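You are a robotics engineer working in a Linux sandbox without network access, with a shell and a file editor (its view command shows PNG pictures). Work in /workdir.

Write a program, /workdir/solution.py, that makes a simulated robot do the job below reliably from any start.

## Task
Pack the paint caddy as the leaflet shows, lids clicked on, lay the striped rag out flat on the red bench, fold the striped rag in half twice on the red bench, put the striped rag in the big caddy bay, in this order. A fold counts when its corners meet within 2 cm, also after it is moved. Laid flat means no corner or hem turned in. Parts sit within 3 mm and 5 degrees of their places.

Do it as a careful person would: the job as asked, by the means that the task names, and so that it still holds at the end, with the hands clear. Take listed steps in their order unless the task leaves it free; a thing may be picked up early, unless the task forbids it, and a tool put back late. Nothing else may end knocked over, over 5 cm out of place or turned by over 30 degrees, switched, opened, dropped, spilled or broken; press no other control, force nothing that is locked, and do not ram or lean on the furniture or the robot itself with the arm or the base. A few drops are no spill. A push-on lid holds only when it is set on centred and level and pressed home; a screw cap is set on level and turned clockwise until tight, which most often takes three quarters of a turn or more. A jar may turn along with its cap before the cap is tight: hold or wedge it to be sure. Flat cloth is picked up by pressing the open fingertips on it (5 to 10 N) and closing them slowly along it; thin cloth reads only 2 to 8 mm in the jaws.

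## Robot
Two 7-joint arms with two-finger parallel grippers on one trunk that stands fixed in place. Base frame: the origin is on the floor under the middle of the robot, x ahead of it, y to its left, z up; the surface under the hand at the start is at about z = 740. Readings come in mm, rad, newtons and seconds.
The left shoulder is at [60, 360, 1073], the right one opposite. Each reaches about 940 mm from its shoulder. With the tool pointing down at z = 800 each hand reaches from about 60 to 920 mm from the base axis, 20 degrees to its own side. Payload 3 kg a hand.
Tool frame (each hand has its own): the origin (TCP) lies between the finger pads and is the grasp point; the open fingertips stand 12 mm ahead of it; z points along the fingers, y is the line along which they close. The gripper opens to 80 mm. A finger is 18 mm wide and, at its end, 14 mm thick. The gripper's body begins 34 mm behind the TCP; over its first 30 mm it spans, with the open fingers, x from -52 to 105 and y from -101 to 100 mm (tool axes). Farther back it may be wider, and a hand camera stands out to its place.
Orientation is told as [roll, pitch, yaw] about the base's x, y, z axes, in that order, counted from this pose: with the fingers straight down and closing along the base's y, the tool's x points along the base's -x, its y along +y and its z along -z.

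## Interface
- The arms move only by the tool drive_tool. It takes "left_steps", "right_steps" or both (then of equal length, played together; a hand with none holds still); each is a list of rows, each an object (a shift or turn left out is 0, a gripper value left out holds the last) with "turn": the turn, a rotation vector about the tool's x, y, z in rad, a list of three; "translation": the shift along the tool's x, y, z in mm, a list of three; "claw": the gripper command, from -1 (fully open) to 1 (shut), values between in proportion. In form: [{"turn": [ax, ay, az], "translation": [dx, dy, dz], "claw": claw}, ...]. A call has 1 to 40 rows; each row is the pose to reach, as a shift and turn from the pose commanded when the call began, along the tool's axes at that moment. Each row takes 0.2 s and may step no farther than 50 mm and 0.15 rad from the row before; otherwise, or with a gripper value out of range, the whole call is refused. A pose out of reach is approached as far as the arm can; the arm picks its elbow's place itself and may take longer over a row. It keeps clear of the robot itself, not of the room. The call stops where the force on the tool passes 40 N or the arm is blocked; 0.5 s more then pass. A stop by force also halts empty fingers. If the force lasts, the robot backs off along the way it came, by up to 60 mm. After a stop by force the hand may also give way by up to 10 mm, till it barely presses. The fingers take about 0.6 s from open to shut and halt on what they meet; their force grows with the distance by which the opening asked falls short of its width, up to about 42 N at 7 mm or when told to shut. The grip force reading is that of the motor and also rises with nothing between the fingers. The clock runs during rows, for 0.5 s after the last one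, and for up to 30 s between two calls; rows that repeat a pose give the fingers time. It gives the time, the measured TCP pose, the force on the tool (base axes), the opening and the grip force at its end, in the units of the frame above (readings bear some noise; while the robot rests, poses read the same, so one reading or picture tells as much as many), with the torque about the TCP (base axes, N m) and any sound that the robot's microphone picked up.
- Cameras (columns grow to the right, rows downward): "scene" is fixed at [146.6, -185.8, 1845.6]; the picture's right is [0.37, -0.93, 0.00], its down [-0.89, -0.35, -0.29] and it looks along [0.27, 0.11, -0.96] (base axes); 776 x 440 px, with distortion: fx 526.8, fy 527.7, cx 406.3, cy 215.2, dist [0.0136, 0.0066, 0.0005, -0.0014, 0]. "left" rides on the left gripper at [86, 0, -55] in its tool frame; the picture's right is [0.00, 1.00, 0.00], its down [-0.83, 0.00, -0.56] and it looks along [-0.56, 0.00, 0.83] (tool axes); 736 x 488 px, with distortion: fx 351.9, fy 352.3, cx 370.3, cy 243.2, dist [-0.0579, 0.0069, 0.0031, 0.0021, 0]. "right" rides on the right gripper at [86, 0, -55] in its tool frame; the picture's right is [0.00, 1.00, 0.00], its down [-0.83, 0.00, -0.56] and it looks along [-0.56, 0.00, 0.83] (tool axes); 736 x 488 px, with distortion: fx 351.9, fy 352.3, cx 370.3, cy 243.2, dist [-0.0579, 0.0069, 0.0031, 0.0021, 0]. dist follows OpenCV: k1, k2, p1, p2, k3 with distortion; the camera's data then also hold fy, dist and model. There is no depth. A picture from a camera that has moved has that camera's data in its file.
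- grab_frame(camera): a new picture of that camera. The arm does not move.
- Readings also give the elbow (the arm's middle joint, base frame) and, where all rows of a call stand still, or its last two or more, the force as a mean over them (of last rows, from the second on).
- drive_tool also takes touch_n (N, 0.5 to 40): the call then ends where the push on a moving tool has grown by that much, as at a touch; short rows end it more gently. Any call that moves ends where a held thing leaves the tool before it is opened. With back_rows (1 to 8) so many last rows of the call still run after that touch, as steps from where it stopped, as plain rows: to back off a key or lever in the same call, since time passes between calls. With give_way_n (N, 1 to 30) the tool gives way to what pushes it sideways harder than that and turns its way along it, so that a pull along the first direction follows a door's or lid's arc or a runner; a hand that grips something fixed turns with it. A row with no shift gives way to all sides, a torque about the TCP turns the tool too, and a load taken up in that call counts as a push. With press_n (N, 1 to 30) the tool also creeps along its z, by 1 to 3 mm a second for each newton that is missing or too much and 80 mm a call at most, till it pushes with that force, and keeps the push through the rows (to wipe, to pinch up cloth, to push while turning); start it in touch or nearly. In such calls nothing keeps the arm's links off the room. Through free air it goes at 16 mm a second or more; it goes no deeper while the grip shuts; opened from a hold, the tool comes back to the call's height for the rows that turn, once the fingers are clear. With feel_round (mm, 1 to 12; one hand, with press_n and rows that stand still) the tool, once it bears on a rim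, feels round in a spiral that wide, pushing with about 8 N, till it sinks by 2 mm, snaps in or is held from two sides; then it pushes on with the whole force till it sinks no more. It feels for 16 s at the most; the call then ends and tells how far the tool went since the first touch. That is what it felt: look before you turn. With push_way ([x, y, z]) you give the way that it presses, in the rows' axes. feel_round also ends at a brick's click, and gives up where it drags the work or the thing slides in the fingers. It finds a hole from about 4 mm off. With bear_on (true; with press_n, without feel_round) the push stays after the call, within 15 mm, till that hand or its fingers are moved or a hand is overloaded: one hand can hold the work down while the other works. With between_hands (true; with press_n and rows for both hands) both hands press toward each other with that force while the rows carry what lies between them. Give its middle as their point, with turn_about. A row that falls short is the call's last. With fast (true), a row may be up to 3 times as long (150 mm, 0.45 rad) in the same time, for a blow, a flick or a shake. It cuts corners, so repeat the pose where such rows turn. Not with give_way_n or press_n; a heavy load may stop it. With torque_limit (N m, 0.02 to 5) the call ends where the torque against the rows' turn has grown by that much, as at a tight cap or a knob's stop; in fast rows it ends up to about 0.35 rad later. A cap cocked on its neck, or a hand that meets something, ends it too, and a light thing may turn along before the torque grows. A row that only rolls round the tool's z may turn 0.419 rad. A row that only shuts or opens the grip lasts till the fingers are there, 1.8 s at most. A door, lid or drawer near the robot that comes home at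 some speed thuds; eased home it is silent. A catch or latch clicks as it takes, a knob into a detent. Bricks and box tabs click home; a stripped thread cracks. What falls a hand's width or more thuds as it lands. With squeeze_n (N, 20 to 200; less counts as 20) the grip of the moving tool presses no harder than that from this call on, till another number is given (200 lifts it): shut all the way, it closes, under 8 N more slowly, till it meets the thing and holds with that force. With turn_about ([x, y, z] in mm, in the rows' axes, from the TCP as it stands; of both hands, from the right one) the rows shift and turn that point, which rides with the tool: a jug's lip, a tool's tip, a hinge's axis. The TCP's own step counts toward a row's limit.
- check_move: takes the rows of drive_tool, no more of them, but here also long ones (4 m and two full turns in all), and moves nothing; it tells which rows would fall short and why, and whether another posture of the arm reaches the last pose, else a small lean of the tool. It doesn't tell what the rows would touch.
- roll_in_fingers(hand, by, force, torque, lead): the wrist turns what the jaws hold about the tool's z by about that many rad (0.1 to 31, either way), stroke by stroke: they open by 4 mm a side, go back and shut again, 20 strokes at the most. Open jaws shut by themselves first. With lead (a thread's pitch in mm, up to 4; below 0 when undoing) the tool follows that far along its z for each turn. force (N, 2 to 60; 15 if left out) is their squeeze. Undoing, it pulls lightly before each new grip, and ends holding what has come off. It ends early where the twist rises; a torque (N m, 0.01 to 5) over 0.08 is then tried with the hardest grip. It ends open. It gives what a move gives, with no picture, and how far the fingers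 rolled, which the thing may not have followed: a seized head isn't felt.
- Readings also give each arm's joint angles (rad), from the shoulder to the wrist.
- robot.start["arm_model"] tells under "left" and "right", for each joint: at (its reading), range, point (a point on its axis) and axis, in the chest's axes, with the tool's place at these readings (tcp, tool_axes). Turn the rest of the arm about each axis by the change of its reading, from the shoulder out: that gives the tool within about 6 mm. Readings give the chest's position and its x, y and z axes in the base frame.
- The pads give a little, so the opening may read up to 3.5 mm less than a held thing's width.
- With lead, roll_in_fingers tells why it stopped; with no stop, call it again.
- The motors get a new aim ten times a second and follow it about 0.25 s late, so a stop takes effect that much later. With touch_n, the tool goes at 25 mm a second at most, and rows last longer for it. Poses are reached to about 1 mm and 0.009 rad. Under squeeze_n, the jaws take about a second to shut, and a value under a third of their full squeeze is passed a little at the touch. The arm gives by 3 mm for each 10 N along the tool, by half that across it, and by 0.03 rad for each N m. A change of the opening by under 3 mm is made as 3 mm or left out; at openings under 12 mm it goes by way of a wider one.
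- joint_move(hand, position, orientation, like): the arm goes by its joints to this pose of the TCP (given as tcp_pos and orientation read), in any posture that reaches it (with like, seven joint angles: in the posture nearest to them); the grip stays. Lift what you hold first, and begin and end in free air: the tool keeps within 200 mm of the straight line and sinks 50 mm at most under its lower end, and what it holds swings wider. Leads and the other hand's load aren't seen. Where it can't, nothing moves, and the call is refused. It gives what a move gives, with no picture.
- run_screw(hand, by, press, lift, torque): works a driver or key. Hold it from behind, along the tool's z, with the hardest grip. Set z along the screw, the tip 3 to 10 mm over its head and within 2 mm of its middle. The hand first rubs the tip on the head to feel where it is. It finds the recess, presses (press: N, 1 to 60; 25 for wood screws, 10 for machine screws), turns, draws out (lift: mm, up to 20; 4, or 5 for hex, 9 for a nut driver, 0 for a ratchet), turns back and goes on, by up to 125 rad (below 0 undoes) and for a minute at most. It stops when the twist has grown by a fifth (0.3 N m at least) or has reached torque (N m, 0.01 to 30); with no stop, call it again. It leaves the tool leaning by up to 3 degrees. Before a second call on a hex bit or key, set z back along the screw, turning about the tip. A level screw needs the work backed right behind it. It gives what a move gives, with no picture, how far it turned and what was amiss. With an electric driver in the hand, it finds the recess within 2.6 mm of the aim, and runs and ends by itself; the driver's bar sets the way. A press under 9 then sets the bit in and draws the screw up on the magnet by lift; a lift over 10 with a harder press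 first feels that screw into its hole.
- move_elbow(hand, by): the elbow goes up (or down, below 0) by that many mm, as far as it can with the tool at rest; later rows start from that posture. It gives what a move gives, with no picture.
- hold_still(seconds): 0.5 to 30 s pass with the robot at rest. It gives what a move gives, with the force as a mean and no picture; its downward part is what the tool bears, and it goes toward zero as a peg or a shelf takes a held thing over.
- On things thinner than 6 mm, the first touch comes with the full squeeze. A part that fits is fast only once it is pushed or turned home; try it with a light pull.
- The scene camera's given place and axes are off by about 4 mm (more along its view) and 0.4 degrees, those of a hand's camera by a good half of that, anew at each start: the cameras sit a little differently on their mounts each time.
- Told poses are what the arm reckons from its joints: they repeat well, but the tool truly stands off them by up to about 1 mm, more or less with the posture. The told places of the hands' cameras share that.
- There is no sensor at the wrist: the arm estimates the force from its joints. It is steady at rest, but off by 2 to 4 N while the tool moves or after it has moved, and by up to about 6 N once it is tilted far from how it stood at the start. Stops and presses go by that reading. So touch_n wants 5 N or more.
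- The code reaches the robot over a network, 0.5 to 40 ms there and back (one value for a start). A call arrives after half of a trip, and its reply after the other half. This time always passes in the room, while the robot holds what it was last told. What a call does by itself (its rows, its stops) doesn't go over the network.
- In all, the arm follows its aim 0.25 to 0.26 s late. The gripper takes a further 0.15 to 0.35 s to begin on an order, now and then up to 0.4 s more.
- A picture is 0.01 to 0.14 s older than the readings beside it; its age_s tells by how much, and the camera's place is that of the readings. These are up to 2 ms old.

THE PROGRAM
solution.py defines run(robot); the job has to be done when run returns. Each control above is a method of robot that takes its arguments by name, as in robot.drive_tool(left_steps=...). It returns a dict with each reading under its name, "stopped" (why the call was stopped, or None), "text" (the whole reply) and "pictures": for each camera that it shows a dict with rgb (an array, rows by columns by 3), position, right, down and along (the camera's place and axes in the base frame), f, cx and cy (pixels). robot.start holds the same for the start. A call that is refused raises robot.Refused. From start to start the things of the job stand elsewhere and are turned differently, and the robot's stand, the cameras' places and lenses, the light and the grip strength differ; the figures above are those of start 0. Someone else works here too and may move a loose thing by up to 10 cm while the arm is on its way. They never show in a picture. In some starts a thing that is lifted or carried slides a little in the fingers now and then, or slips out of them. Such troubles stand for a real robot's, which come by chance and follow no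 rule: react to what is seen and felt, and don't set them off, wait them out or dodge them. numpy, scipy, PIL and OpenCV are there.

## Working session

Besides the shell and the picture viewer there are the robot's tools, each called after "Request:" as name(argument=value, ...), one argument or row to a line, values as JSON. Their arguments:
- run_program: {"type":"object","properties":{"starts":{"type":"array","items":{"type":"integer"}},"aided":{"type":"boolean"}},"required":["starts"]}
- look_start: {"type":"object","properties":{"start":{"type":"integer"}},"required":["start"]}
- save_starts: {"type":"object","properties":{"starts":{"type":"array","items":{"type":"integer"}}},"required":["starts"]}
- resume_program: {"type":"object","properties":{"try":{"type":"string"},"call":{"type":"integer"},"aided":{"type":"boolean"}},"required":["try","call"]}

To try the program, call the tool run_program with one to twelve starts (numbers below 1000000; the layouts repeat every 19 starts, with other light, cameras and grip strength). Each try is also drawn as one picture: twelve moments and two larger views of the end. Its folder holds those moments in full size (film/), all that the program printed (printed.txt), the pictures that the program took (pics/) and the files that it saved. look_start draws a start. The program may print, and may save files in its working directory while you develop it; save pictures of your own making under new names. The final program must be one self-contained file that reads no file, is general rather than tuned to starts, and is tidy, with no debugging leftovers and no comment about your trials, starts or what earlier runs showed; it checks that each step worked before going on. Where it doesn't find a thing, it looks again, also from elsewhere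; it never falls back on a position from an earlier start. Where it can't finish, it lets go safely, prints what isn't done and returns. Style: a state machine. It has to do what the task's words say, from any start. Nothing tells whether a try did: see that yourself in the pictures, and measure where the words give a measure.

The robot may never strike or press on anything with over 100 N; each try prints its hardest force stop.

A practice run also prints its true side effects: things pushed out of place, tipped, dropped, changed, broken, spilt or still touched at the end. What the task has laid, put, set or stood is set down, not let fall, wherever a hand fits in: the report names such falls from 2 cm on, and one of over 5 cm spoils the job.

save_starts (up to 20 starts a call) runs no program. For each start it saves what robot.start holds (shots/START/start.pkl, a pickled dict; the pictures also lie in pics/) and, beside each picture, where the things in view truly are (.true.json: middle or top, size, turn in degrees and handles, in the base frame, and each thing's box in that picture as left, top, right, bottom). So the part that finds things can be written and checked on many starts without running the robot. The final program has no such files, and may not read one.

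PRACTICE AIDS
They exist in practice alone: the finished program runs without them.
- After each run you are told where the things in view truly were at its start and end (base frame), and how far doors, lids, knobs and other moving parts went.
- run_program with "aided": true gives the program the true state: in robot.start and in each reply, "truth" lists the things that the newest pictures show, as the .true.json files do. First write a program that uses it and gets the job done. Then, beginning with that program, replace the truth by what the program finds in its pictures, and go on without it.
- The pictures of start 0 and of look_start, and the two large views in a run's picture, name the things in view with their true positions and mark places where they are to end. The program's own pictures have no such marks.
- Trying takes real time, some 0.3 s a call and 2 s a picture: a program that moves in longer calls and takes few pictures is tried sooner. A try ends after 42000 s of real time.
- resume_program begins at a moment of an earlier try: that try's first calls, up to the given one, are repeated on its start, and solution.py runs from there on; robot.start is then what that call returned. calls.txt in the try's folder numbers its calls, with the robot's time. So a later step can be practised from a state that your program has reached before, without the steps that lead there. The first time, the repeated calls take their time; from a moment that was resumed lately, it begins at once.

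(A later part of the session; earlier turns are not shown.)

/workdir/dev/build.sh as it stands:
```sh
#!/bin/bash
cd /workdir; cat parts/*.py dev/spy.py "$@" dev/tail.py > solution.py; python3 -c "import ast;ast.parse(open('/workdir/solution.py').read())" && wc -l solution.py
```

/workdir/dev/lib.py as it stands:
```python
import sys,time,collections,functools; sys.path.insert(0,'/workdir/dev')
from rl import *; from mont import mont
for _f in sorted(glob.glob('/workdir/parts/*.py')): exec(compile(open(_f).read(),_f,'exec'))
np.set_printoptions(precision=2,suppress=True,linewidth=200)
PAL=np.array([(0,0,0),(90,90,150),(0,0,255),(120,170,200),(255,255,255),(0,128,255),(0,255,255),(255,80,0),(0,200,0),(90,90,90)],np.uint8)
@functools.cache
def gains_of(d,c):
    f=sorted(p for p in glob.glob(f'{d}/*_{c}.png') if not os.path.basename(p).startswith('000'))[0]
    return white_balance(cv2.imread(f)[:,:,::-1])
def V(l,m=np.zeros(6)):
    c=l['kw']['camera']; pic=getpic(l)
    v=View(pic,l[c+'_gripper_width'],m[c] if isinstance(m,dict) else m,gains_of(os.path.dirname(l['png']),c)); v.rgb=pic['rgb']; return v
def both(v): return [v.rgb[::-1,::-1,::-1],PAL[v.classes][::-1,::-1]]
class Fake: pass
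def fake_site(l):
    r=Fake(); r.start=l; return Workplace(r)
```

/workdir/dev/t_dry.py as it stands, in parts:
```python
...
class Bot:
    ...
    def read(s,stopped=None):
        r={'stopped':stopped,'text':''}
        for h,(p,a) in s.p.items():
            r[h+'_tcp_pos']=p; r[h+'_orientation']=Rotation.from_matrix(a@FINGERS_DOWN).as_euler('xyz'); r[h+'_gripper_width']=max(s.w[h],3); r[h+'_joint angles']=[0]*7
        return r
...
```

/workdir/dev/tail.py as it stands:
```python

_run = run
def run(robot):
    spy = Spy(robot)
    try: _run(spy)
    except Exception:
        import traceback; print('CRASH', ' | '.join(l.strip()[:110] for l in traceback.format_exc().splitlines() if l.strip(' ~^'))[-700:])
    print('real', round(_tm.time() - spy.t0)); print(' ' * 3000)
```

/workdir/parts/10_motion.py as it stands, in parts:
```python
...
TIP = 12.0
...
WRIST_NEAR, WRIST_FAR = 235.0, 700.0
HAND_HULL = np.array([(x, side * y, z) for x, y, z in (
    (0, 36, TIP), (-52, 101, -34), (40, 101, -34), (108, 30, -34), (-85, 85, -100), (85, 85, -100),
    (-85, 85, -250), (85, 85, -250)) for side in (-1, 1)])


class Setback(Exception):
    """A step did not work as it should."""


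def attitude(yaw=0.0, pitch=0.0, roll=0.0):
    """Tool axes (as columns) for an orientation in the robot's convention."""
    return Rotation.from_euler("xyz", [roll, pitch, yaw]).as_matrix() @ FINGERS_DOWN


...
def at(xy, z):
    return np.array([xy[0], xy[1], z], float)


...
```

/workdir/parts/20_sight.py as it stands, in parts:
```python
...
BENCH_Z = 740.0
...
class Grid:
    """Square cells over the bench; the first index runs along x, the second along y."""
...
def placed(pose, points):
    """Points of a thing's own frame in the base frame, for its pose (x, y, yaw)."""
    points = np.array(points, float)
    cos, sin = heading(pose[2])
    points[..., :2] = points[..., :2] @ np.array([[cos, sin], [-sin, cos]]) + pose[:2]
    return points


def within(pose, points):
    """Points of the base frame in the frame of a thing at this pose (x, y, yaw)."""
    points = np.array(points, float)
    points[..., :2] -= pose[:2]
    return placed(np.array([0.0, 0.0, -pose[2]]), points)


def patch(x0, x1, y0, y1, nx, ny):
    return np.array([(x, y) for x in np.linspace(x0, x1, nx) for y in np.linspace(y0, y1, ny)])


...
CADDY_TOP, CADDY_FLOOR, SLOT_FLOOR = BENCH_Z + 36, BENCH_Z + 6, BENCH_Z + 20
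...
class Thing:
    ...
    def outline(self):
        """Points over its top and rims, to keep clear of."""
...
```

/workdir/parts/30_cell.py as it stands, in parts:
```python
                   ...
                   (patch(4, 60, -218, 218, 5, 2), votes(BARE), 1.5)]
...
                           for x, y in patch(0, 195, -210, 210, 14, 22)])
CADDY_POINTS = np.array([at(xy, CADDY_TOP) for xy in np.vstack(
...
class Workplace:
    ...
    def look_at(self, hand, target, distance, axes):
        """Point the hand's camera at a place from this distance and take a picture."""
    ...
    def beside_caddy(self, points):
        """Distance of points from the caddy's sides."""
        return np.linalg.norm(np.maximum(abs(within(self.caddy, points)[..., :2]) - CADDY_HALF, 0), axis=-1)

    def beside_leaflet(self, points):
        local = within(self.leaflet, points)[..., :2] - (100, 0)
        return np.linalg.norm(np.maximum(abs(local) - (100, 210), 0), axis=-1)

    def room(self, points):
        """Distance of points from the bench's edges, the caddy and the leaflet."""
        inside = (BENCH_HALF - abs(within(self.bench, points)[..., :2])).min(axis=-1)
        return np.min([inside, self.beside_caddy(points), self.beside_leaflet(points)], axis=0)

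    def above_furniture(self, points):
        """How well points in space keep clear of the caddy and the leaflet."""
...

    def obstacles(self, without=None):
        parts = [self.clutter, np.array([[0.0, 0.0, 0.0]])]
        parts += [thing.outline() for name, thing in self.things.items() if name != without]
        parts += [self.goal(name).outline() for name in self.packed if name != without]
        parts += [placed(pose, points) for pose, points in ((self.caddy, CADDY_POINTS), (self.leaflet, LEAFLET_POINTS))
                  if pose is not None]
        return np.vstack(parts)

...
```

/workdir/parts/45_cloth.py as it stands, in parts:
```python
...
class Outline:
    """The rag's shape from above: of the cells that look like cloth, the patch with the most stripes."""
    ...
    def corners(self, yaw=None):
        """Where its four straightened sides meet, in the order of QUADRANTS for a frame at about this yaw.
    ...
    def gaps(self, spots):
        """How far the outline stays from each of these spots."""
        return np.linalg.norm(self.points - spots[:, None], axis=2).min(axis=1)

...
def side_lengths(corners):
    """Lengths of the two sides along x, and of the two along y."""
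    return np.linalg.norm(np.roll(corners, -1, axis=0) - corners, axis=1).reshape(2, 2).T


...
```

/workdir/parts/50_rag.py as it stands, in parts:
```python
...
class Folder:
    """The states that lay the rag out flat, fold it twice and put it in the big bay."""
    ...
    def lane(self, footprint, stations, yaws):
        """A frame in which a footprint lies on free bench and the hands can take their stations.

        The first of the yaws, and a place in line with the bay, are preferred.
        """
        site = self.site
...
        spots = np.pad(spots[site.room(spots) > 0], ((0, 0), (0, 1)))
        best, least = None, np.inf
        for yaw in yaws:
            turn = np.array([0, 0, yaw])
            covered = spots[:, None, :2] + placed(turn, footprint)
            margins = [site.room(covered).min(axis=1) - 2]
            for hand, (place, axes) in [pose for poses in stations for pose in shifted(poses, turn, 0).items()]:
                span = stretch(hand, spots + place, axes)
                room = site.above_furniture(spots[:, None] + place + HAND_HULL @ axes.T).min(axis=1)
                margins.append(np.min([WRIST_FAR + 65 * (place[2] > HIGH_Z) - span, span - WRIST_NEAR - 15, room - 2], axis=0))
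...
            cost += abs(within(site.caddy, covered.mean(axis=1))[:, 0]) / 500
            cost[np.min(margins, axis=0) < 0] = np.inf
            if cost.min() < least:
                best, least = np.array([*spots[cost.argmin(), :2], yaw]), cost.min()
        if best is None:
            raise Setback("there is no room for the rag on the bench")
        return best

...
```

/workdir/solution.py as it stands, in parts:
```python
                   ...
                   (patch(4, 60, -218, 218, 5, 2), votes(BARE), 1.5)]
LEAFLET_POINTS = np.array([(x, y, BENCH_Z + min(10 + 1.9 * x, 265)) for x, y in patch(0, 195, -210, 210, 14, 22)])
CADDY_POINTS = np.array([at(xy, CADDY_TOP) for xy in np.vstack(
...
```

```bash
cd /workdir && python3 - <<'EOF'
p='/workdir/parts/30_cell.py'; s=open(p).read()
a=s.index("        return np.minimum(np.maximum(self.beside_caddy(points), 2 *"); b=s.index("    def obstacles(")
s=s[:a]+'''        height = points[..., 2]
        before = (height - BENCH_Z - 10) / LEAFLET_SLOPE - within(self.leaflet, points)[..., 0]
        leaflet = np.max([self.beside_leaflet(points), before, height - LEAFLET_TOP], axis=0) - 8
        return np.minimum(leaflet, np.maximum(self.beside_caddy(points), 2 * (height - CADDY_TOP)))

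'''+s[b:]
s=s.replace("LEAFLET_POINTS = np.array([(x, y, BENCH_Z + min(10 + 1.9 * x, 265)) for x, y in patch(0, 195, -210, 210, 14, 22)])",
"LEAFLET_SLOPE, LEAFLET_TOP = 1.9, BENCH_Z + 265\nLEAFLET_POINTS = np.array([(x, y, min(BENCH_Z + 10 + LEAFLET_SLOPE * x, LEAFLET_TOP))\n                           for x, y in patch(0, 195, -210, 210, 14, 22)])")
open(p,'w').write(s)
p='/workdir/parts/50_rag.py'; s=open(p).read()
s=s.replace("site.room(covered).min(axis=1) - 12]","site.room(covered).min(axis=1) - 2]")
s=s.replace("spots = Grid(site.bench, 640, 12.0).xy.reshape(-1, 2)","spots = Grid(site.bench, 640, 10.0).xy.reshape(-1, 2)")
s=s.replace("cost = np.exp(-np.maximum(margins, 0) / 20).sum(axis=0) + 0.6 * abs(yaw - yaws[0])","cost = np.exp(-np.maximum(margins + 2 * margins[:1], 0) / 20).sum(axis=0) + 0.6 * abs(yaw - yaws[0])")
open(p,'w').write(s)
EOF
cd dev; time python3 t_dry.py 8 13 7 0 12 2>&1 | cut -c1-250
```

```text
8 [770.  75.] [  30. -200.] 8 136 [[-160, 500, 90], [-30, 200, -12], [-310, 130, 0], [-290, 120, 0]] {}
13 [720.  75.] [  30. -200.] 8 136 [[-160, 520, 90], [-270, 200, 0], [-20, 200, -6], [-280, 140, 0]] {('SPREAD_RAG', 'right', 'hit'): 4}
7 [720.  25.] [  30. -200.] 8 136 [[-160, 520, 90], [-270, 240, 0], [-20, 200, -6], [-270, 160, 0]] {('SPREAD_RAG', 'right', 'hit'): 4}
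0 [570. -75.] [ 107. -250.] 8 139 [[-100, 520, 90], [50, 220, -24], [-170, 320, -6], [-140, 250, 0]] {}
12 [ 670. -125.] [  85. -188.] 8 138 [[-160, 530, 90], [0, 260, -12], [-230, 320, -6], [-230, 260, 0]] {}
8 [770.  75.] [  30. -200.] 8 136 [[-160, 500, 90], [-240, 230, -12], [-60, 190, 0], [-290, 120, 0]] {}
13 [720.  75.] [  30. -200.] 8 135 [[-160, 520, 90], [-60, 260, 0], [-290, 150, 0], [-280, 140, 0]] {}
7 [720.  25.] [  30. -200.] 8 135 [[-160, 520, 90], [-20, 280, -12], [-290, 170, 0], [-270, 160, 0]] {}
0 [570. -75.] [ 107. -250.] 8 139 [[-100, 520, 90], [-190, 290, -12], [110, 310, -6], [-140, 250, 0]] {}
12 [ 670. -125.] [  85. -188.] 8 138 [[-160, 530, 90], [-240, 290, 0], [30, 330, 0], [-230, 260, 0]] {}
real	1m4.827s
user	1m2.455s
sys	0m2.220s
```

```bash
cd /workdir && python3 - <<'EOF'
p='/workdir/parts/10_motion.py'; s=open(p).read()
a=s.index("HAND_HULL ="); b=s.index("\n\nclass Setback")
s=s[:a]+'''HAND_HULL = np.array([(x, side * y, z) for x, y, z in (
    (0, 36, TIP), (-52, 101, -34), (0, 101, -34), (40, 101, -34), (108, 30, -34), (-85, 30, -100), (85, 30, -100),
    (-85, 85, -100), (0, 85, -100), (85, 85, -100), (-85, 85, -250), (85, 85, -250)) for side in (-1, 1)])
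'''+s[b:]
open(p,'w').write(s)
EOF
sed -i 's/height - LEAFLET_TOP\], axis=0) - 8/height - LEAFLET_TOP], axis=0) - 11/' parts/30_cell.py
cat > dev/e5.py <<'EOF'

# ---- dev hooks
_ch = Folder.check_hold
def _check_hold(self):
    for h in self.site.busy: self.site.robot.grab_frame(camera=h)
    _ch(self)
Folder.check_hold = _check_hold
_co = Outline.corners
def _corners(self, yaw=None):
    c = _co(self, yaw)
    print('QUAD', side_lengths(c).round().tolist(), self.gaps(c).round().tolist(), round(self.area / RAG_LONG / RAG_SHORT, 3), c.round().astype(int).tolist())
    return c
Outline.corners = _corners
_la = Folder.lane
def _lane(self, *a):
    l = _la(self, *a); print('LANE', l.round(2).tolist()); return l
Folder.lane = _lane
_cb = Folder.check_bay
def _check_bay(self):
    try: return _cb(self)
    finally:
        self.outline.corners()
        s = self.site; s.look_at('right', at(placed(s.caddy, (90, 140)), 750), 190, attitude(s.caddy[2] + 2.2, 0.1))
Folder.check_bay = _check_bay
EOF
dev/build.sh dev/e5.py; cd dev; python3 t_dry.py 8 13 | cut -c1-200
```

```text
2173 solution.py
8 [770.  75.] [  30. -200.] 8 136 [[-160, 500, 90], [-30, 200, -12], [-310, 130, 0], [-290, 120, 0]] {}
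13 [720.  75.] [  30. -200.] 8 135 [[-160, 520, 90], [-270, 200, 0], [-50, 240, 0], [-280, 140, 0]] {}
8 [770.  75.] [  30. -200.] 8 136 [[-160, 500, 90], [-240, 230, -12], [-60, 190, 0], [-290, 120, 0]] {}
13 [720.  75.] [  30. -200.] 8 135 [[-160, 520, 90], [-70, 260, 0], [-290, 150, 0], [-280, 140, 0]] {}
```

Request:
run_program(
  starts=[39,40,41,45,46,50,51,54,55,56,38,43],
  aided=true,
)

```text
start 39: the program ran to its end; ended at 490 s after 330 calls; force stops 0; side effects: pc rag is still touched; picture: runs/023_start39/film.png
truly, at the start (base frame, mm): green sample pot middle [632.0, 400.0, 771.0], turned -92.0 degrees; blue sample pot middle [524.0, 255.0, 771.0], turned -157.0 degrees; yellow sample pot middle [427.0, 444.0, 771.0], turned 98.0 degrees; orange sample pot middle [537.0, 433.0, 771.0], turned 160.0 degrees; sash brush middle [528.0, -28.0, 748.0], turned -82.0 degrees; green pot lid middle [312.0, 297.0, 747.0], turned -93.0 degrees; blue pot lid middle [353.0, 16.0, 747.0], turned 166.0 degrees; yellow pot lid middle [422.0, 313.0, 747.0], turned 36.0 degrees; orange pot lid middle [395.0, 158.0, 747.0], turned 141.0 degrees; striped rag middle [640.0, 79.0, 759.0], its own corners [[523.0, 75.0, 741.0], [598.0, 146.0, 741.0], [760.0, 135.0, 741.0], [674.0, -33.0, 741.0]], 25% lying open; red bench top [620.0, -25.0, 740.0], turned -90.0 degrees; big caddy bay top [465.0, -231.0, 746.0], turned -90.0 degrees; paint caddy middle [465.0, -300.0, 758.0], turned -90.0 degrees; leaflet middle [794.0, -333.0, 873.0], turned -100.0 degrees
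truly, at the end (base frame, mm): green sample pot middle [362.0, -372.0, 777.0], turned -92.0 degrees; blue sample pot middle [430.0, -372.0, 777.0], turned -157.0 degrees; yellow sample pot middle [500.0, -373.0, 777.0], turned 100.0 degrees; orange sample pot middle [568.0, -375.0, 777.0], turned 160.0 degrees; sash brush middle [464.0, -438.0, 768.0], turned -90.0 degrees; green pot lid middle [362.0, -372.0, 806.0], turned -81.0 degrees; blue pot lid middle [430.0, -372.0, 806.0], turned 166.0 degrees; yellow pot lid middle [500.0, -373.0, 806.0], turned 38.0 degrees; orange pot lid middle [568.0, -375.0, 806.0], turned 140.0 degrees; striped rag middle [529.0, 248.0, 746.0], its own corners [[615.0, 307.0, 744.0], [617.0, 313.0, 741.0], [619.0, 321.0, 741.0], [622.0, 312.0, 745.0]], 26% lying open; red bench top [620.0, -25.0, 740.0], turned -90.0 degrees; big caddy bay top [465.0, -229.0, 746.0], turned -90.0 degrees; paint caddy middle [465.0, -298.0, 758.0], turned -90.0 degrees; leaflet middle [794.0, -333.0, 873.0], turned -100.0 degrees

start 40: the program ran to its end; ended at 424 s after 301 calls; force stops 1, the hardest at 40 N; side effects: pc rag is still touched; picture: runs/023_start40/film.png
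truly, at the start (base frame, mm): green sample pot middle [553.0, 485.0, 771.0], turned -116.0 degrees; blue sample pot middle [442.0, 314.0, 771.0], turned 169.0 degrees; yellow sample pot middle [570.0, 288.0, 771.0], turned -168.0 degrees; orange sample pot middle [464.0, 459.0, 771.0], turned -19.0 degrees; sash brush middle [495.0, 10.0, 748.0], turned -112.0 degrees; green pot lid middle [351.0, 315.0, 747.0], turned 71.0 degrees; blue pot lid middle [330.0, 97.0, 747.0], turned 6.0 degrees; yellow pot lid middle [344.0, 529.0, 747.0], turned 48.0 degrees; orange pot lid middle [370.0, 209.0, 747.0], turned -10.0 degrees; striped rag middle [627.0, 158.0, 759.0], its own corners [[521.0, 162.0, 741.0], [625.0, 206.0, 741.0], [793.0, 192.0, 741.0], [614.0, 206.0, 794.0]], 23% lying open; red bench top [620.0, 25.0, 740.0], turned -90.0 degrees; big caddy bay top [465.0, -181.0, 746.0], turned -90.0 degrees; leaflet middle [796.0, -240.0, 873.0], turned -98.0 degrees; paint caddy middle [465.0, -250.0, 758.0], turned -90.0 degrees
truly, at the end (base frame, mm): green sample pot middle [363.0, -324.0, 777.0], turned -117.0 degrees; blue sample pot middle [430.0, -323.0, 777.0], turned 168.0 degrees; yellow sample pot middle [498.0, -324.0, 777.0], turned -169.0 degrees; orange sample pot middle [568.0, -325.0, 777.0], turned -18.0 degrees; sash brush middle [464.0, -388.0, 768.0], turned -91.0 degrees; green pot lid middle [363.0, -324.0, 806.0], turned 71.0 degrees; blue pot lid middle [430.0, -323.0, 806.0], turned 6.0 degrees; yellow pot lid middle [498.0, -324.0, 806.0], turned 48.0 degrees; orange pot lid middle [568.0, -325.0, 806.0], turned -9.0 degrees; striped rag middle [438.0, 308.0, 745.0], its own corners [[371.0, 71.0, 743.0], [608.0, 215.0, 741.0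], [379.0, 555.0, 766.0], [389.0, 323.0, 755.0]], 50% lying open; red bench top [620.0, 25.0, 740.0], turned -90.0 degrees; big caddy bay top [465.0, -180.0, 746.0], turned -90.0 degrees; paint caddy middle [465.0, -249.0, 758.0], turned -90.0 degrees; leaflet middle [796.0, -240.0, 873.0], turned -98.0 degrees

start 41: the program ran to its end; ended at 640 s after 417 calls; force stops 0; side effects: none; picture: runs/023_start41/film.png
truly, at the start (base frame, mm): green sample pot middle [781.0, 149.0, 771.0], turned 31.0 degrees; blue sample pot middle [662.0, 273.0, 771.0], turned 81.0 degrees; yellow sample pot middle [461.0, 351.0, 771.0], turned 9.0 degrees; orange sample pot middle [683.0, 396.0, 771.0], turned 23.0 degrees; sash brush middle [480.0, -120.0, 748.0], turned -95.0 degrees; green pot lid middle [471.0, 227.0, 747.0], turned -72.0 degrees; blue pot lid middle [413.0, 7.0, 747.0], turned 142.0 degrees; orange pot lid middle [376.0, 132.0, 747.0], turned -89.0 degrees; striped rag middle [654.0, 35.0, 754.0], its own corners [[534.0, 38.0, 741.0], [630.0, 97.0, 741.0], [784.0, 94.0, 741.0], [808.0, -44.0, 745.0]], 28% lying open; red bench top [670.0, -75.0, 740.0], turned -90.0 degrees; big caddy bay top [515.0, -281.0, 746.0], turned -90.0 degrees; paint caddy middle [515.0, -350.0, 758.0], turned -90.0 degrees; leaflet middle [845.0, -353.0, 873.0], turned -98.0 degrees
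truly, at the end (base frame, mm): green sample pot middle [414.0, -423.0, 777.0], turned 32.0 degrees; blue sample pot middle [481.0, -423.0, 777.0], turned -157.0 degrees; yellow sample pot middle [550.0, -425.0, 777.0], turned 10.0 degrees; orange sample pot middle [618.0, -424.0, 777.0], turned 24.0 degrees; sash brush middle [516.0, -488.0, 768.0], turned -90.0 degrees; green pot lid middle [414.0, -423.0, 806.0], turned -72.0 degrees; blue pot lid middle [481.0, -423.0, 806.0], turned 143.0 degrees; yellow pot lid middle [550.0, -425.0, 806.0], turned -110.0 degrees; orange pot lid middle [618.0, -424.0, 806.0], turned -80.0 degrees; striped rag middle [535.0, 179.0, 746.0], its own corners [[617.0, -10.0, 751.0], [633.0, 279.0, 741.0], [636.0, 279.0, 742.0], [558.0, 217.0, 744.0]], 40% lying open; red bench top [670.0, -75.0, 740.0], turned -90.0 degrees; big caddy bay top [515.0, -280.0, 746.0], turned -90.0 degrees; paint caddy middle [515.0, -349.0, 758.0], turned -90.0 degrees; leaflet middle [845.0, -353.0, 873.0], turned -98.0 degrees

start 45: the program ran to its end; ended at 516 s after 347 calls; force stops 0; side effects: pc rag is still touched; picture: runs/023_start45/film.png
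truly, at the start (base frame, mm): green sample pot middle [509.0, 517.0, 771.0], turned 143.0 degrees; blue sample pot middle [616.0, 440.0, 771.0], turned 124.0 degrees; yellow sample pot middle [719.0, 365.0, 771.0], turned -21.0 degrees; orange sample pot middle [662.0, 254.0, 771.0], turned -140.0 degrees; sash brush middle [563.0, 48.0, 748.0], turned -96.0 degrees; green pot lid middle [397.0, 218.0, 747.0], turned 58.0 degrees; blue pot lid middle [437.0, 344.0, 747.0], turned 112.0 degrees; yellow pot lid middle [532.0, 331.0, 747.0], turned 39.0 degrees; orange pot lid middle [502.0, 223.0, 747.0], turned -139.0 degrees; striped rag middle [689.0, 161.0, 758.0], its own corners [[598.0, 166.0, 741.0], [647.0, 205.0, 741.0], [834.0, 206.0, 741.0], [650.0, 69.0, 741.0]], 26% lying open; red bench top [720.0, 25.0, 740.0], turned -90.0 degrees; big caddy bay top [565.0, -181.0, 746.0], turned -90.0 degrees; paint caddy middle [565.0, -250.0, 758.0], turned -90.0 degrees
truly, at the end (base frame, mm): green sample pot middle [463.0, -322.0, 777.0], turned 144.0 degrees; blue sample pot middle [532.0, -322.0, 777.0], turned 123.0 degrees; yellow sample pot middle [599.0, -322.0, 777.0], turned -22.0 degrees; orange sample pot middle [668.0, -324.0, 777.0], turned 151.0 degrees; sash brush middle [565.0, -387.0, 768.0], turned -90.0 degrees; green pot lid middle [463.0, -322.0, 806.0], turned 57.0 degrees; blue pot lid middle [532.0, -322.0, 806.0], turned 112.0 degrees; yellow pot lid middle [599.0, -322.0, 806.0], turned 38.0 degrees; orange pot lid middle [668.0, -324.0, 806.0], turned -140.0 degrees; striped rag middle [603.0, 214.0, 742.0], its own corners [[720.0, -13.0, 746.0], [439.0, 43.0, 754.0], [477.0, 430.0, 744.0], [767.0, 403.0, 744.0]], 92% lying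 open; red bench top [720.0, 25.0, 740.0], turned -90.0 degrees; big caddy bay top [566.0, -179.0, 746.0], turned -90.0 degrees

start 46: the program ran to its end; ended at 559 s after 391 calls; force stops 0; side effects: none; picture: runs/023_start46/film.png
truly, at the start (base frame, mm): green sample pot middle [544.0, 562.0, 771.0], turned 48.0 degrees; blue sample pot middle [455.0, 542.0, 771.0], turned -68.0 degrees; yellow sample pot middle [769.0, 431.0, 771.0], turned -11.0 degrees; orange sample pot middle [783.0, 342.0, 771.0], turned 138.0 degrees; sash brush middle [666.0, 72.0, 748.0], turned 72.0 degrees; green pot lid middle [476.0, 427.0, 747.0], turned -121.0 degrees; blue pot lid middle [467.0, 184.0, 747.0], turned -8.0 degrees; yellow pot lid middle [574.0, 430.0, 747.0], turned -164.0 degrees; orange pot lid middle [565.0, 198.0, 747.0], turned -96.0 degrees; striped rag middle [731.0, 196.0, 756.0], its own corners [[611.0, 206.0, 741.0], [692.0, 259.0, 742.0], [886.0, 237.0, 741.0], [778.0, 119.0, 777.0]], 23% lying open; red bench top [770.0, 75.0, 740.0], turned -90.0 degrees; big caddy bay top [615.0, -131.0, 746.0], turned -90.0 degrees; paint caddy middle [615.0, -200.0, 758.0], turned -90.0 degrees
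truly, at the end (base frame, mm): green sample pot middle [513.0, -272.0, 777.0], turned 48.0 degrees; blue sample pot middle [582.0, -271.0, 777.0], turned -69.0 degrees; yellow sample pot middle [650.0, -272.0, 777.0], turned -12.0 degrees; orange sample pot middle [718.0, -273.0, 777.0], turned 172.0 degrees; sash brush middle [616.0, -334.0, 768.0], turned -89.0 degrees; green pot lid middle [513.0, -272.0, 806.0], turned -121.0 degrees; blue pot lid middle [582.0, -271.0, 806.0], turned -7.0 degrees; yellow pot lid middle [650.0, -272.0, 806.0], turned -164.0 degrees; orange pot lid middle [718.0, -273.0, 806.0], turned -103.0 degrees; striped rag middle [580.0, 236.0, 747.0], its own corners [[677.0, 335.0, 756.0], [603.0, 237.0, 745.0], [659.0, 47.0, 752.0], [671.0, 333.0, 749.0]], 37% lying open; red bench top [770.0, 75.0, 740.0], turned -90.0 degrees; big caddy bay top [616.0, -128.0, 746.0], turned -90.0 degrees; paint caddy middle [615.0, -197.0, 758.0], turned -90.0 degrees

start 50: the program ran to its end; ended at 556 s after 357 calls; force stops 0; side effects: pc rag is still touched; picture: runs/023_start50/film.png
truly, at the start (base frame, mm): green sample pot middle [500.0, 158.0, 771.0], turned -104.0 degrees; blue sample pot middle [618.0, 233.0, 771.0], turned 66.0 degrees; yellow sample pot middle [598.0, 116.0, 771.0], turned -61.0 degrees; orange sample pot middle [497.0, 265.0, 771.0], turned -168.0 degrees; sash brush middle [562.0, -145.0, 748.0], turned -86.0 degrees; green pot lid middle [463.0, 66.0, 747.0], turned -178.0 degrees; blue pot lid middle [382.0, -3.0, 747.0], turned -178.0 degrees; yellow pot lid middle [383.0, 168.0, 747.0], turned -109.0 degrees; orange pot lid middle [391.0, 294.0, 747.0], turned -88.0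 degrees; striped rag middle [616.0, -42.0, 755.0], its own corners [[494.0, -20.0, 741.0], [579.0, 27.0, 741.0], [743.0, 23.0, 741.0], [742.0, -171.0, 741.0]], 29% lying open; red bench top [670.0, -125.0, 740.0], turned -90.0 degrees; leaflet middle [852.0, -313.0, 873.0], turned -94.0 degrees; paint caddy middle [515.0, -400.0, 758.0], turned -90.0 degrees
truly, at the end (base frame, mm): green sample pot middle [413.0, -474.0, 777.0], turned -104.0 degrees; blue sample pot middle [481.0, -473.0, 777.0], turned 65.0 degrees; yellow sample pot middle [549.0, -476.0, 777.0], turned -57.0 degrees; orange sample pot middle [617.0, -474.0, 777.0], turned -169.0 degrees; sash brush middle [515.0, -537.0, 768.0], turned -90.0 degrees; green pot lid middle [413.0, -474.0, 806.0], turned -155.0 degrees; blue pot lid middle [481.0, -473.0, 806.0], turned -179.0 degrees; yellow pot lid middle [549.0, -476.0, 806.0], turned -77.0 degrees; orange pot lid middle [617.0, -474.0, 806.0], turned -88.0 degrees; striped rag middle [477.0, 144.0, 748.0], its own corners [[427.0, -67.0, 774.0], [633.0, 71.0, 750.0], [440.0, 392.0, 754.0], [480.0, 124.0, 762.0]], 42% lying open; red bench top [670.0, -125.0, 740.0], turned -90.0 degrees; big caddy bay top [515.0, -330.0, 746.0], turned -90.0 degrees; paint caddy middle [515.0, -399.0, 758.0], turned -90.0 degrees

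start 51: the program ran to its end; ended at 451 s after 307 calls; force stops 0; side effects: pc rag is still touched; picture: runs/023_start51/film.png
truly, at the start (base frame, mm): green sample pot middle [775.0, 391.0, 771.0], turned 17.0 degrees; blue sample pot middle [520.0, 524.0, 771.0], turned 135.0 degrees; yellow sample pot middle [657.0, 419.0, 771.0], turned -13.0 degrees; orange sample pot middle [700.0, 303.0, 771.0], turned 152.0 degrees; sash brush middle [585.0, 47.0, 748.0], turned -76.0 degrees; green pot lid middle [552.0, 333.0, 747.0], turned -31.0 degrees; blue pot lid middle [496.0, 207.0, 747.0], turned 54.0 degrees; yellow pot lid middle [434.0, 363.0, 747.0], turned 84.0 degrees; orange pot lid middle [407.0, 240.0, 747.0], turned -81.0 degrees; striped rag middle [669.0, 177.0, 761.0], its own corners [[555.0, 180.0, 741.0], [632.0, 237.0, 741.0], [818.0, 232.0, 741.0], [674.0, 68.0, 755.0]], 24% lying open; red bench top [720.0, 75.0, 740.0], turned -90.0 degrees; big caddy bay top [565.0, -131.0, 746.0], turned -90.0 degrees; paint caddy middle [565.0, -200.0, 758.0], turned -90.0 degrees
truly, at the end (base frame, mm): green sample pot middle [463.0, -273.0, 777.0], turned 16.0 degrees; blue sample pot middle [531.0, -273.0, 777.0], turned 136.0 degrees; yellow sample pot middle [600.0, -273.0, 777.0], turned -11.0 degrees; orange sample pot middle [667.0, -274.0, 777.0], turned 152.0 degrees; sash brush middle [565.0, -337.0, 768.0], turned -90.0 degrees; green pot lid middle [463.0, -273.0, 806.0], turned -32.0 degrees; blue pot lid middle [531.0, -273.0, 806.0], turned 56.0 degrees; yellow pot lid middle [600.0, -273.0, 806.0], turned 83.0 degrees; orange pot lid middle [667.0, -274.0, 806.0], turned -81.0 degrees; striped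 rag middle [773.0, 256.0, 953.0], its own corners [[773.0, 8.0, 1034.0], [756.0, 214.0, 873.0], [732.0, 460.0, 885.0], [766.0, 275.0, 749.0]], 10% lying open; red bench top [720.0, 75.0, 740.0], turned -90.0 degrees; big caddy bay top [565.0, -129.0, 746.0], turned -90.0 degrees; leaflet middle [878.0, -270.0, 873.0], turned -73.0 degrees; paint caddy middle [565.0, -198.0, 758.0], turned -90.0 degrees

start 54: the program ran to its end; ended at 155 s after 126 calls; force stops 0; side effects: pc blue pot is still touched; picture: runs/023_start54/film.png
truly, at the start (base frame, mm): green sample pot middle [728.0, 128.0, 771.0], turned 36.0 degrees; blue sample pot middle [487.0, 106.0, 771.0], turned -89.0 degrees; yellow sample pot middle [514.0, 263.0, 771.0], turned -94.0 degrees; orange sample pot middle [611.0, 190.0, 771.0], turned 124.0 degrees; sash brush middle [615.0, -186.0, 748.0], turned -84.0 degrees; green pot lid middle [428.0, 211.0, 747.0], turned -63.0 degrees; blue pot lid middle [530.0, -100.0, 747.0], turned 18.0 degrees; yellow pot lid middle [624.0, 292.0, 747.0], turned 100.0 degrees; orange pot lid middle [432.0, -90.0, 747.0], turned 167.0 degrees; striped rag middle [699.0, 21.0, 758.0], its own corners [[577.0, 34.0, 741.0], [664.0, 85.0, 741.0], [828.0, 89.0, 741.0], [697.0, 5.0, 786.0]], 22% lying open; red bench top [720.0, -125.0, 740.0], turned -90.0 degrees; big caddy bay top [565.0, -331.0, 746.0], turned -90.0 degrees; paint caddy middle [565.0, -400.0, 758.0], turned -90.0 degrees
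truly, at the end (base frame, mm): green sample pot middle [728.0, 128.0, 771.0], turned 36.0 degrees; blue sample pot middle [661.0, -670.0, 771.0], turned -88.0 degrees; yellow sample pot middle [514.0, 263.0, 771.0], turned -94.0 degrees; orange sample pot middle [611.0, 190.0, 771.0], turned 124.0 degrees; sash brush middle [615.0, -186.0, 748.0], turned -84.0 degrees; green pot lid middle [428.0, 211.0, 747.0], turned -63.0 degrees; blue pot lid middle [530.0, -100.0, 747.0], turned 18.0 degrees; yellow pot lid middle [624.0, 292.0, 747.0], turned 100.0 degrees; orange pot lid middle [432.0, -90.0, 747.0], turned 167.0 degrees; striped rag middle [699.0, 21.0, 758.0], its own corners [[577.0, 34.0, 741.0], [664.0, 85.0, 741.0], [828.0, 89.0, 741.0], [697.0, 5.0, 786.0]], 22% lying open; red bench top [720.0, -125.0, 740.0], turned -90.0 degrees; big caddy bay top [565.0, -331.0, 746.0], turned -90.0 degrees; paint caddy middle [565.0, -400.0, 758.0], turned -90.0 degrees; leaflet middle [885.0, -395.0, 873.0], turned -99.0 degrees

start 55: the program ran to its end; ended at 1042 s after 670 calls; force stops 0; side effects: none; picture: runs/023_start55/film.png
truly, at the start (base frame, mm): green sample pot middle [748.0, 242.0, 771.0], turned 158.0 degrees; blue sample pot middle [475.0, 402.0, 771.0], turned 145.0 degrees; yellow sample pot middle [527.0, 277.0, 771.0], turned 54.0 degrees; orange sample pot middle [660.0, 217.0, 771.0], turned 18.0 degrees; sash brush middle [602.0, -63.0, 748.0], turned -91.0 degrees; green pot lid middle [400.0, 292.0, 747.0], turned -88.0 degrees; blue pot lid middle [457.0, 79.0, 747.0], turned 71.0 degrees; yellow pot lid middle [644.0, 405.0, 747.0], turned 23.0 degrees; orange pot lid middle [478.0, 188.0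, 747.0], turned 1.0 degrees; striped rag middle [679.0, 84.0, 759.0], its own corners [[565.0, 84.0, 741.0], [657.0, 146.0, 743.0], [843.0, 123.0, 741.0], [709.0, -20.0, 741.0]], 26% lying open; red bench top [720.0, -25.0, 740.0], turned -90.0 degrees; big caddy bay top [565.0, -231.0, 746.0], turned -90.0 degrees; paint caddy middle [565.0, -300.0, 758.0], turned -90.0 degrees; leaflet middle [867.0, -251.0, 873.0], turned -87.0 degrees
truly, at the end (base frame, mm): blue sample pot middle [532.0, -372.0, 777.0], turned 148.0 degrees; yellow sample pot middle [600.0, -373.0, 777.0], turned 50.0 degrees; orange sample pot middle [668.0, -374.0, 777.0], turned 17.0 degrees; sash brush middle [565.0, -437.0, 768.0], turned -90.0 degrees; green pot lid middle [464.0, -373.0, 806.0], turned -88.0 degrees; blue pot lid middle [532.0, -372.0, 806.0], turned 78.0 degrees; yellow pot lid middle [600.0, -373.0, 806.0], turned 125.0 degrees; orange pot lid middle [668.0, -374.0, 806.0], turned 0.0 degrees; striped rag middle [573.0, -226.0, 752.0], its own corners [[675.0, -149.0, 749.0], [660.0, -155.0, 754.0], [662.0, -177.0, 761.0], [675.0, -147.0, 747.0]], 26% lying open; red bench top [720.0, -25.0, 740.0], turned -90.0 degrees; big caddy bay top [565.0, -229.0, 746.0], turned -90.0 degrees; leaflet middle [867.0, -251.0, 873.0], turned -87.0 degrees; paint caddy middle [565.0, -298.0, 758.0], turned -90.0 degrees

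start 56: the program ran to its end; ended at 431 s after 299 calls; force stops 0; side effects: pc rag is still touched; picture: runs/023_start56/film.png
truly, at the start (base frame, mm): green sample pot middle [717.0, 268.0, 771.0], turned -178.0 degrees; blue sample pot middle [455.0, 239.0, 771.0], turned -104.0 degrees; yellow sample pot middle [545.0, 361.0, 771.0], turned 13.0 degrees; orange sample pot middle [616.0, 250.0, 771.0], turned 42.0 degrees; sash brush middle [475.0, -72.0, 748.0], turned 98.0 degrees; green pot lid middle [362.0, 312.0, 747.0], turned -120.0 degrees; blue pot lid middle [414.0, 14.0, 747.0], turned -178.0 degrees; yellow pot lid middle [354.0, 456.0, 747.0], turned 116.0 degrees; orange pot lid middle [359.0, 151.0, 747.0], turned 138.0 degrees; striped rag middle [632.0, 85.0, 763.0], its own corners [[515.0, 104.0, 741.0], [597.0, 143.0, 741.0], [760.0, 134.0, 741.0], [642.0, 3.0, 741.0]], 21% lying open; red bench top [620.0, -25.0, 740.0], turned -90.0 degrees; big caddy bay top [465.0, -231.0, 746.0], turned -90.0 degrees; paint caddy middle [465.0, -300.0, 758.0], turned -90.0 degrees; leaflet middle [808.0, -256.0, 873.0], turned -97.0 degrees
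truly, at the end (base frame, mm): green sample pot middle [363.0, -374.0, 777.0], turned -177.0 degrees; blue sample pot middle [431.0, -373.0, 777.0], turned -103.0 degrees; yellow sample pot middle [500.0, -375.0, 777.0], turned 12.0 degrees; orange sample pot middle [568.0, -375.0, 777.0], turned 41.0 degrees; sash brush middle [465.0, -438.0, 768.0], turned -89.0 degrees; green pot lid middle [363.0, -374.0, 806.0], turned -119.0 degrees; blue pot lid middle [431.0, -373.0, 806.0], turned -178.0 degrees; yellow pot lid middle [500.0, -375.0, 806.0], turned 116.0 degrees; orange pot lid middle [568.0, -375.0, 806.0], turned 137.0 degrees; striped rag middle [470.0, 308.0, 749.0], its own corners [[427.0, 502.0, 741.0], [479.0, 389.0, 741.0], [435.0, 101.0, 741.0], [378.0, 161.0, 743.0]], 41% lying open; red bench top [620.0, -25.0, 740.0], turned -90.0 degrees; big caddy bay top [465.0, -230.0, 746.0], turned -90.0 degrees; paint caddy middle [465.0, -299.0, 758.0], turned -90.0 degrees; leaflet middle [808.0, -256.0, 873.0], turned -97.0 degrees

start 38: the program ran to its end; ended at 660 s after 385 calls; force stops 0; side effects: none; picture: runs/023_start38/film.png
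truly, at the start (base frame, mm): green sample pot middle [530.0, 365.0, 771.0], turned 177.0 degrees; blue sample pot middle [410.0, 213.0, 771.0], turned 136.0 degrees; yellow sample pot middle [537.0, 228.0, 771.0], turned -88.0 degrees; orange sample pot middle [442.0, 364.0, 771.0], turned -26.0 degrees; sash brush middle [500.0, -127.0, 748.0], turned 77.0 degrees; green pot lid middle [286.0, 138.0, 747.0], turned -69.0 degrees; blue pot lid middle [383.0, -31.0, 747.0], turned -178.0 degrees; yellow pot lid middle [326.0, 266.0, 747.0], turned -95.0 degrees; orange pot lid middle [244.0, -14.0, 747.0], turned 51.0 degrees; striped rag middle [531.0, 46.0, 756.0], its own corners [[411.0, 56.0, 741.0], [492.0, 109.0, 742.0], [686.0, 87.0, 741.0], [578.0, -31.0, 777.0]], 23% lying open; red bench top [570.0, -75.0, 740.0], turned -90.0 degrees; big caddy bay top [415.0, -281.0, 746.0], turned -90.0 degrees; paint caddy middle [415.0, -350.0, 758.0], turned -90.0 degrees; leaflet middle [774.0, -325.0, 873.0], turned -88.0 degrees
truly, at the end (base frame, mm): green sample pot middle [314.0, -424.0, 777.0], turned 41.0 degrees; blue sample pot middle [381.0, -422.0, 777.0], turned 137.0 degrees; yellow sample pot middle [449.0, -424.0, 777.0], turned -87.0 degrees; orange sample pot middle [518.0, -424.0, 777.0], turned -26.0 degrees; sash brush middle [417.0, -486.0, 768.0], turned -90.0 degrees; green pot lid middle [314.0, -424.0, 806.0], turned -69.0 degrees; blue pot lid middle [381.0, -422.0, 806.0], turned 126.0 degrees; yellow pot lid middle [449.0, -424.0, 806.0], turned -80.0 degrees; orange pot lid middle [518.0, -424.0, 806.0], turned 51.0 degrees; striped rag middle [496.0, 283.0, 752.0], its own corners [[565.0, 195.0, 746.0], [466.0, 422.0,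 741.0], [500.0, 161.0, 743.0], [505.0, 115.0, 758.0]], 34% lying open; red bench top [570.0, -75.0, 740.0], turned -90.0 degrees; big caddy bay top [415.0, -279.0, 746.0], turned -90.0 degrees

start 43: the program ran to its end; ended at 334 s after 244 calls; force stops 0; side effects: pc rag is still touched; picture: runs/023_start43/film.png
truly, at the start (base frame, mm): green sample pot middle [407.0, 326.0, 771.0], turned -139.0 degrees; blue sample pot middle [515.0, 496.0, 771.0], turned -39.0 degrees; yellow sample pot middle [701.0, 390.0, 771.0], turned -10.0 degrees; orange sample pot middle [664.0, 276.0, 771.0], turned -111.0 degrees; sash brush middle [525.0, -55.0, 748.0], turned 75.0 degrees; green pot lid middle [538.0, 240.0, 747.0], turned -62.0 degrees; blue pot lid middle [489.0, 83.0, 747.0], turned 46.0 degrees; yellow pot lid middle [531.0, 371.0, 747.0], turned -18.0 degrees; orange pot lid middle [428.0, 213.0, 747.0], turned -63.0 degrees; striped rag middle [681.0, 96.0, 756.0], its own corners [[561.0, 106.0, 741.0], [643.0, 159.0, 742.0], [836.0, 137.0, 741.0], [728.0, 19.0, 777.0]], 23% lying open; red bench top [720.0, -25.0, 740.0], turned -90.0 degrees; big caddy bay top [565.0, -231.0, 746.0], turned -90.0 degrees; paint caddy middle [565.0, -300.0, 758.0], turned -90.0 degrees; leaflet middle [921.0, -229.0, 873.0], turned -97.0 degrees
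truly, at the end (base frame, mm): green sample pot middle [464.0, -373.0, 777.0], turned -142.0 degrees; blue sample pot middle [531.0, -374.0, 777.0], turned -38.0 degrees; yellow sample pot middle [599.0, -374.0, 777.0], turned -11.0 degrees; orange sample pot middle [668.0, -375.0, 777.0], turned -110.0 degrees; sash brush middle [564.0, -438.0, 768.0], turned -90.0 degrees; green pot lid middle [464.0, -373.0, 806.0], turned -75.0 degrees; blue pot lid middle [531.0, -374.0, 806.0], turned 46.0 degrees; yellow pot lid middle [599.0, -374.0, 806.0], turned -18.0 degrees; orange pot lid middle [668.0, -375.0, 806.0], turned -62.0 degrees; striped rag middle [688.0, 99.0, 754.0], its own corners [[561.0, 106.0, 741.0], [642.0, 159.0, 742.0], [842.0, 182.0, 741.0], [744.0, 35.0, 779.0]], 26% lying open; red bench top [720.0, -25.0, 740.0], turned -90.0 degrees; big caddy bay top [565.0, -231.0, 746.0], turned -90.0 degrees; paint caddy middle [565.0, -300.0, 758.0], turned -90.0 degrees; leaflet middle [921.0, -229.0, 873.0], turned -97.0 degrees
```

```bash
cd /workdir; for d in runs/023_*; do echo "## $d $(grep ^real $d/printed.txt)"; grep -E "^(== (READ|HANG|SPAN|SPREAD|FOLD|STOW|CHECK_BAY)|SETBACK|CRASH|DRIFT)" $d/printed.txt | sed -E 's/^== //; s/_RAG//; s/SETBACK [A-Z_]*:/!!/' | tr '\n' ' ' | cut -c1-900; echo; done
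```

```text
## runs/023_start38 real 5302
READ  !! a hand fell short of its aim READ  HANG  HANG  SPAN  SPREAD  READ  SPREAD  READ  FOLD_ONCE  FOLD_TWICE  DRIFT [  4. -18.   0.] 0.48037829995155334 STOW  !! the rag is not in the right hand READ  HANG  HANG  HANG  HANG  

## runs/023_start39 real 3517
READ  HANG  SPAN  SPREAD  READ  FOLD_ONCE  FOLD_TWICE  DRIFT [  6. -10.   0.] 0.4403928220272064 STOW  !! the rag is not in the right hand READ  HANG  !! the rag is not in the left hand READ  HANG  !! the rag is not in the left hand 

## runs/023_start40 real 2985
READ  HANG  SPAN  !! the rag's next corner is not to be seen READ  HANG  SPAN  !! the rag's next corner is not to be seen READ  HANG  !! the rag is not in the left hand 

## runs/023_start41 real 4360
!! the move was stopped (stopped in row 7 (left hand): the held thing left the tool; the commanded pose is now the measured one) READ  HANG  HANG  !! the rag is not in the left hand READ  HANG  !! the rag is not in the left hand READ  HANG  SPAN  SPREAD  READ  SPREAD  READ  SPREAD  READ  FOLD_ONCE  FOLD_TWICE  DRIFT [  4. -13.   0.] 0.4365134537220001 !! the corners of the second fold do not meet 

## runs/023_start43 real 1908
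READ  HANG  !! the rag is not in the left hand READ  HANG  !! the rag is not in the left hand READ  HANG  !! the rag is not in the left hand 

## runs/023_start45 real 3611
READ  HANG  !! the move was stopped (stopped in row 12 (left hand): the held thing left the tool; the commanded pose is now the measured one) READ  HANG  SPAN  !! the rag's next corner is not to be seen READ  HANG  SPAN  SPREAD  READ  FOLD_ONCE  !! the rag is not in the left hand 

## runs/023_start46 real 3937
!! the move was stopped (stopped in row 4 (right hand): the held thing left the tool; the commanded pose is now the measured one) READ  HANG  !! the rag is not in the left hand READ  HANG  !! the rag is not in the left hand READ  HANG  HANG  SPAN  SPREAD  READ  FOLD_ONCE  FOLD_TWICE  DRIFT [  5. -15.   0.] 0.4876296818256378 !! the corners of the second fold do not meet 

## runs/023_start50 real 4046
!! the move was stopped (stopped in row 4 (right hand): the held thing left the tool; the commanded pose is now the measured one) !! the move was stopped (stopped in row 4 (right hand): the held thing left the tool; the commanded pose is now the measured one) READ  HANG  HANG  SPAN  !! the rag's next corner is not to be seen READ  HANG  SPAN  !! the rag's next corner is not to be seen READ  HANG  SPAN  !! the rag's next corner is not to be seen 

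## runs/023_start51 real 3144
READ  HANG  !! the move was stopped (stopped in row 3 (left hand): the held thing left the tool; the commanded pose is now the measured one) READ  HANG  HANG  !! the rag is not in the left hand READ  HANG  SPAN  SPREAD  !! the rag's edge does not come taut 

## runs/023_start54 real 864
!! the blue pot does not go into its hole !! the blue pot did not come to rest on the bench !! the blue pot did not come to rest on the bench !! the blue pot did not come to rest on the bench !! the blue pot did not come to rest on the bench !! the blue pot did not come to rest on the bench !! the blue pot did not come to rest on the bench !! the blue pot did not come to rest on the bench !! the blue pot did not come to rest on the bench !! the blue pot did not come to rest on the bench 

## runs/023_start55 real 8077
!! the move was stopped (stopped in row 10 (right hand): the held thing left the tool; the commanded pose is now the measured one) !! the move was stopped (stopped in row 5 (right hand): the held thing left the tool; the commanded pose is now the measured one) !! the move was stopped (stopped in row 4 (left hand): the held thing left the tool; the commanded pose is now the measured one) !! the move was stopped (stopped in row 11 (right hand): the held thing left the tool; the commanded pose is now the measured one) !! the move was stopped (stopped in row 4 (right hand): the held thing left the tool; the commanded pose is now the measured one) READ  HANG  HANG  SPAN  !! the rag's next corner is not to be seen READ  HANG  SPAN  SPREAD  READ  HANG  SPAN  SPREAD  READ  SPREAD  READ  SPREAD  READ  HANG  SPAN  SPREAD  READ  SPREAD  READ  FOLD_ONCE  FOLD_TWICE  DRIFT [  4. -18.   0.] 0.48425436

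## runs/023_start56 real 2838
READ  HANG  !! the rag is not in the left hand READ  HANG  !! the rag is not in the left hand READ  HANG  HANG  HANG  !! the rag is not in the left hand 
```

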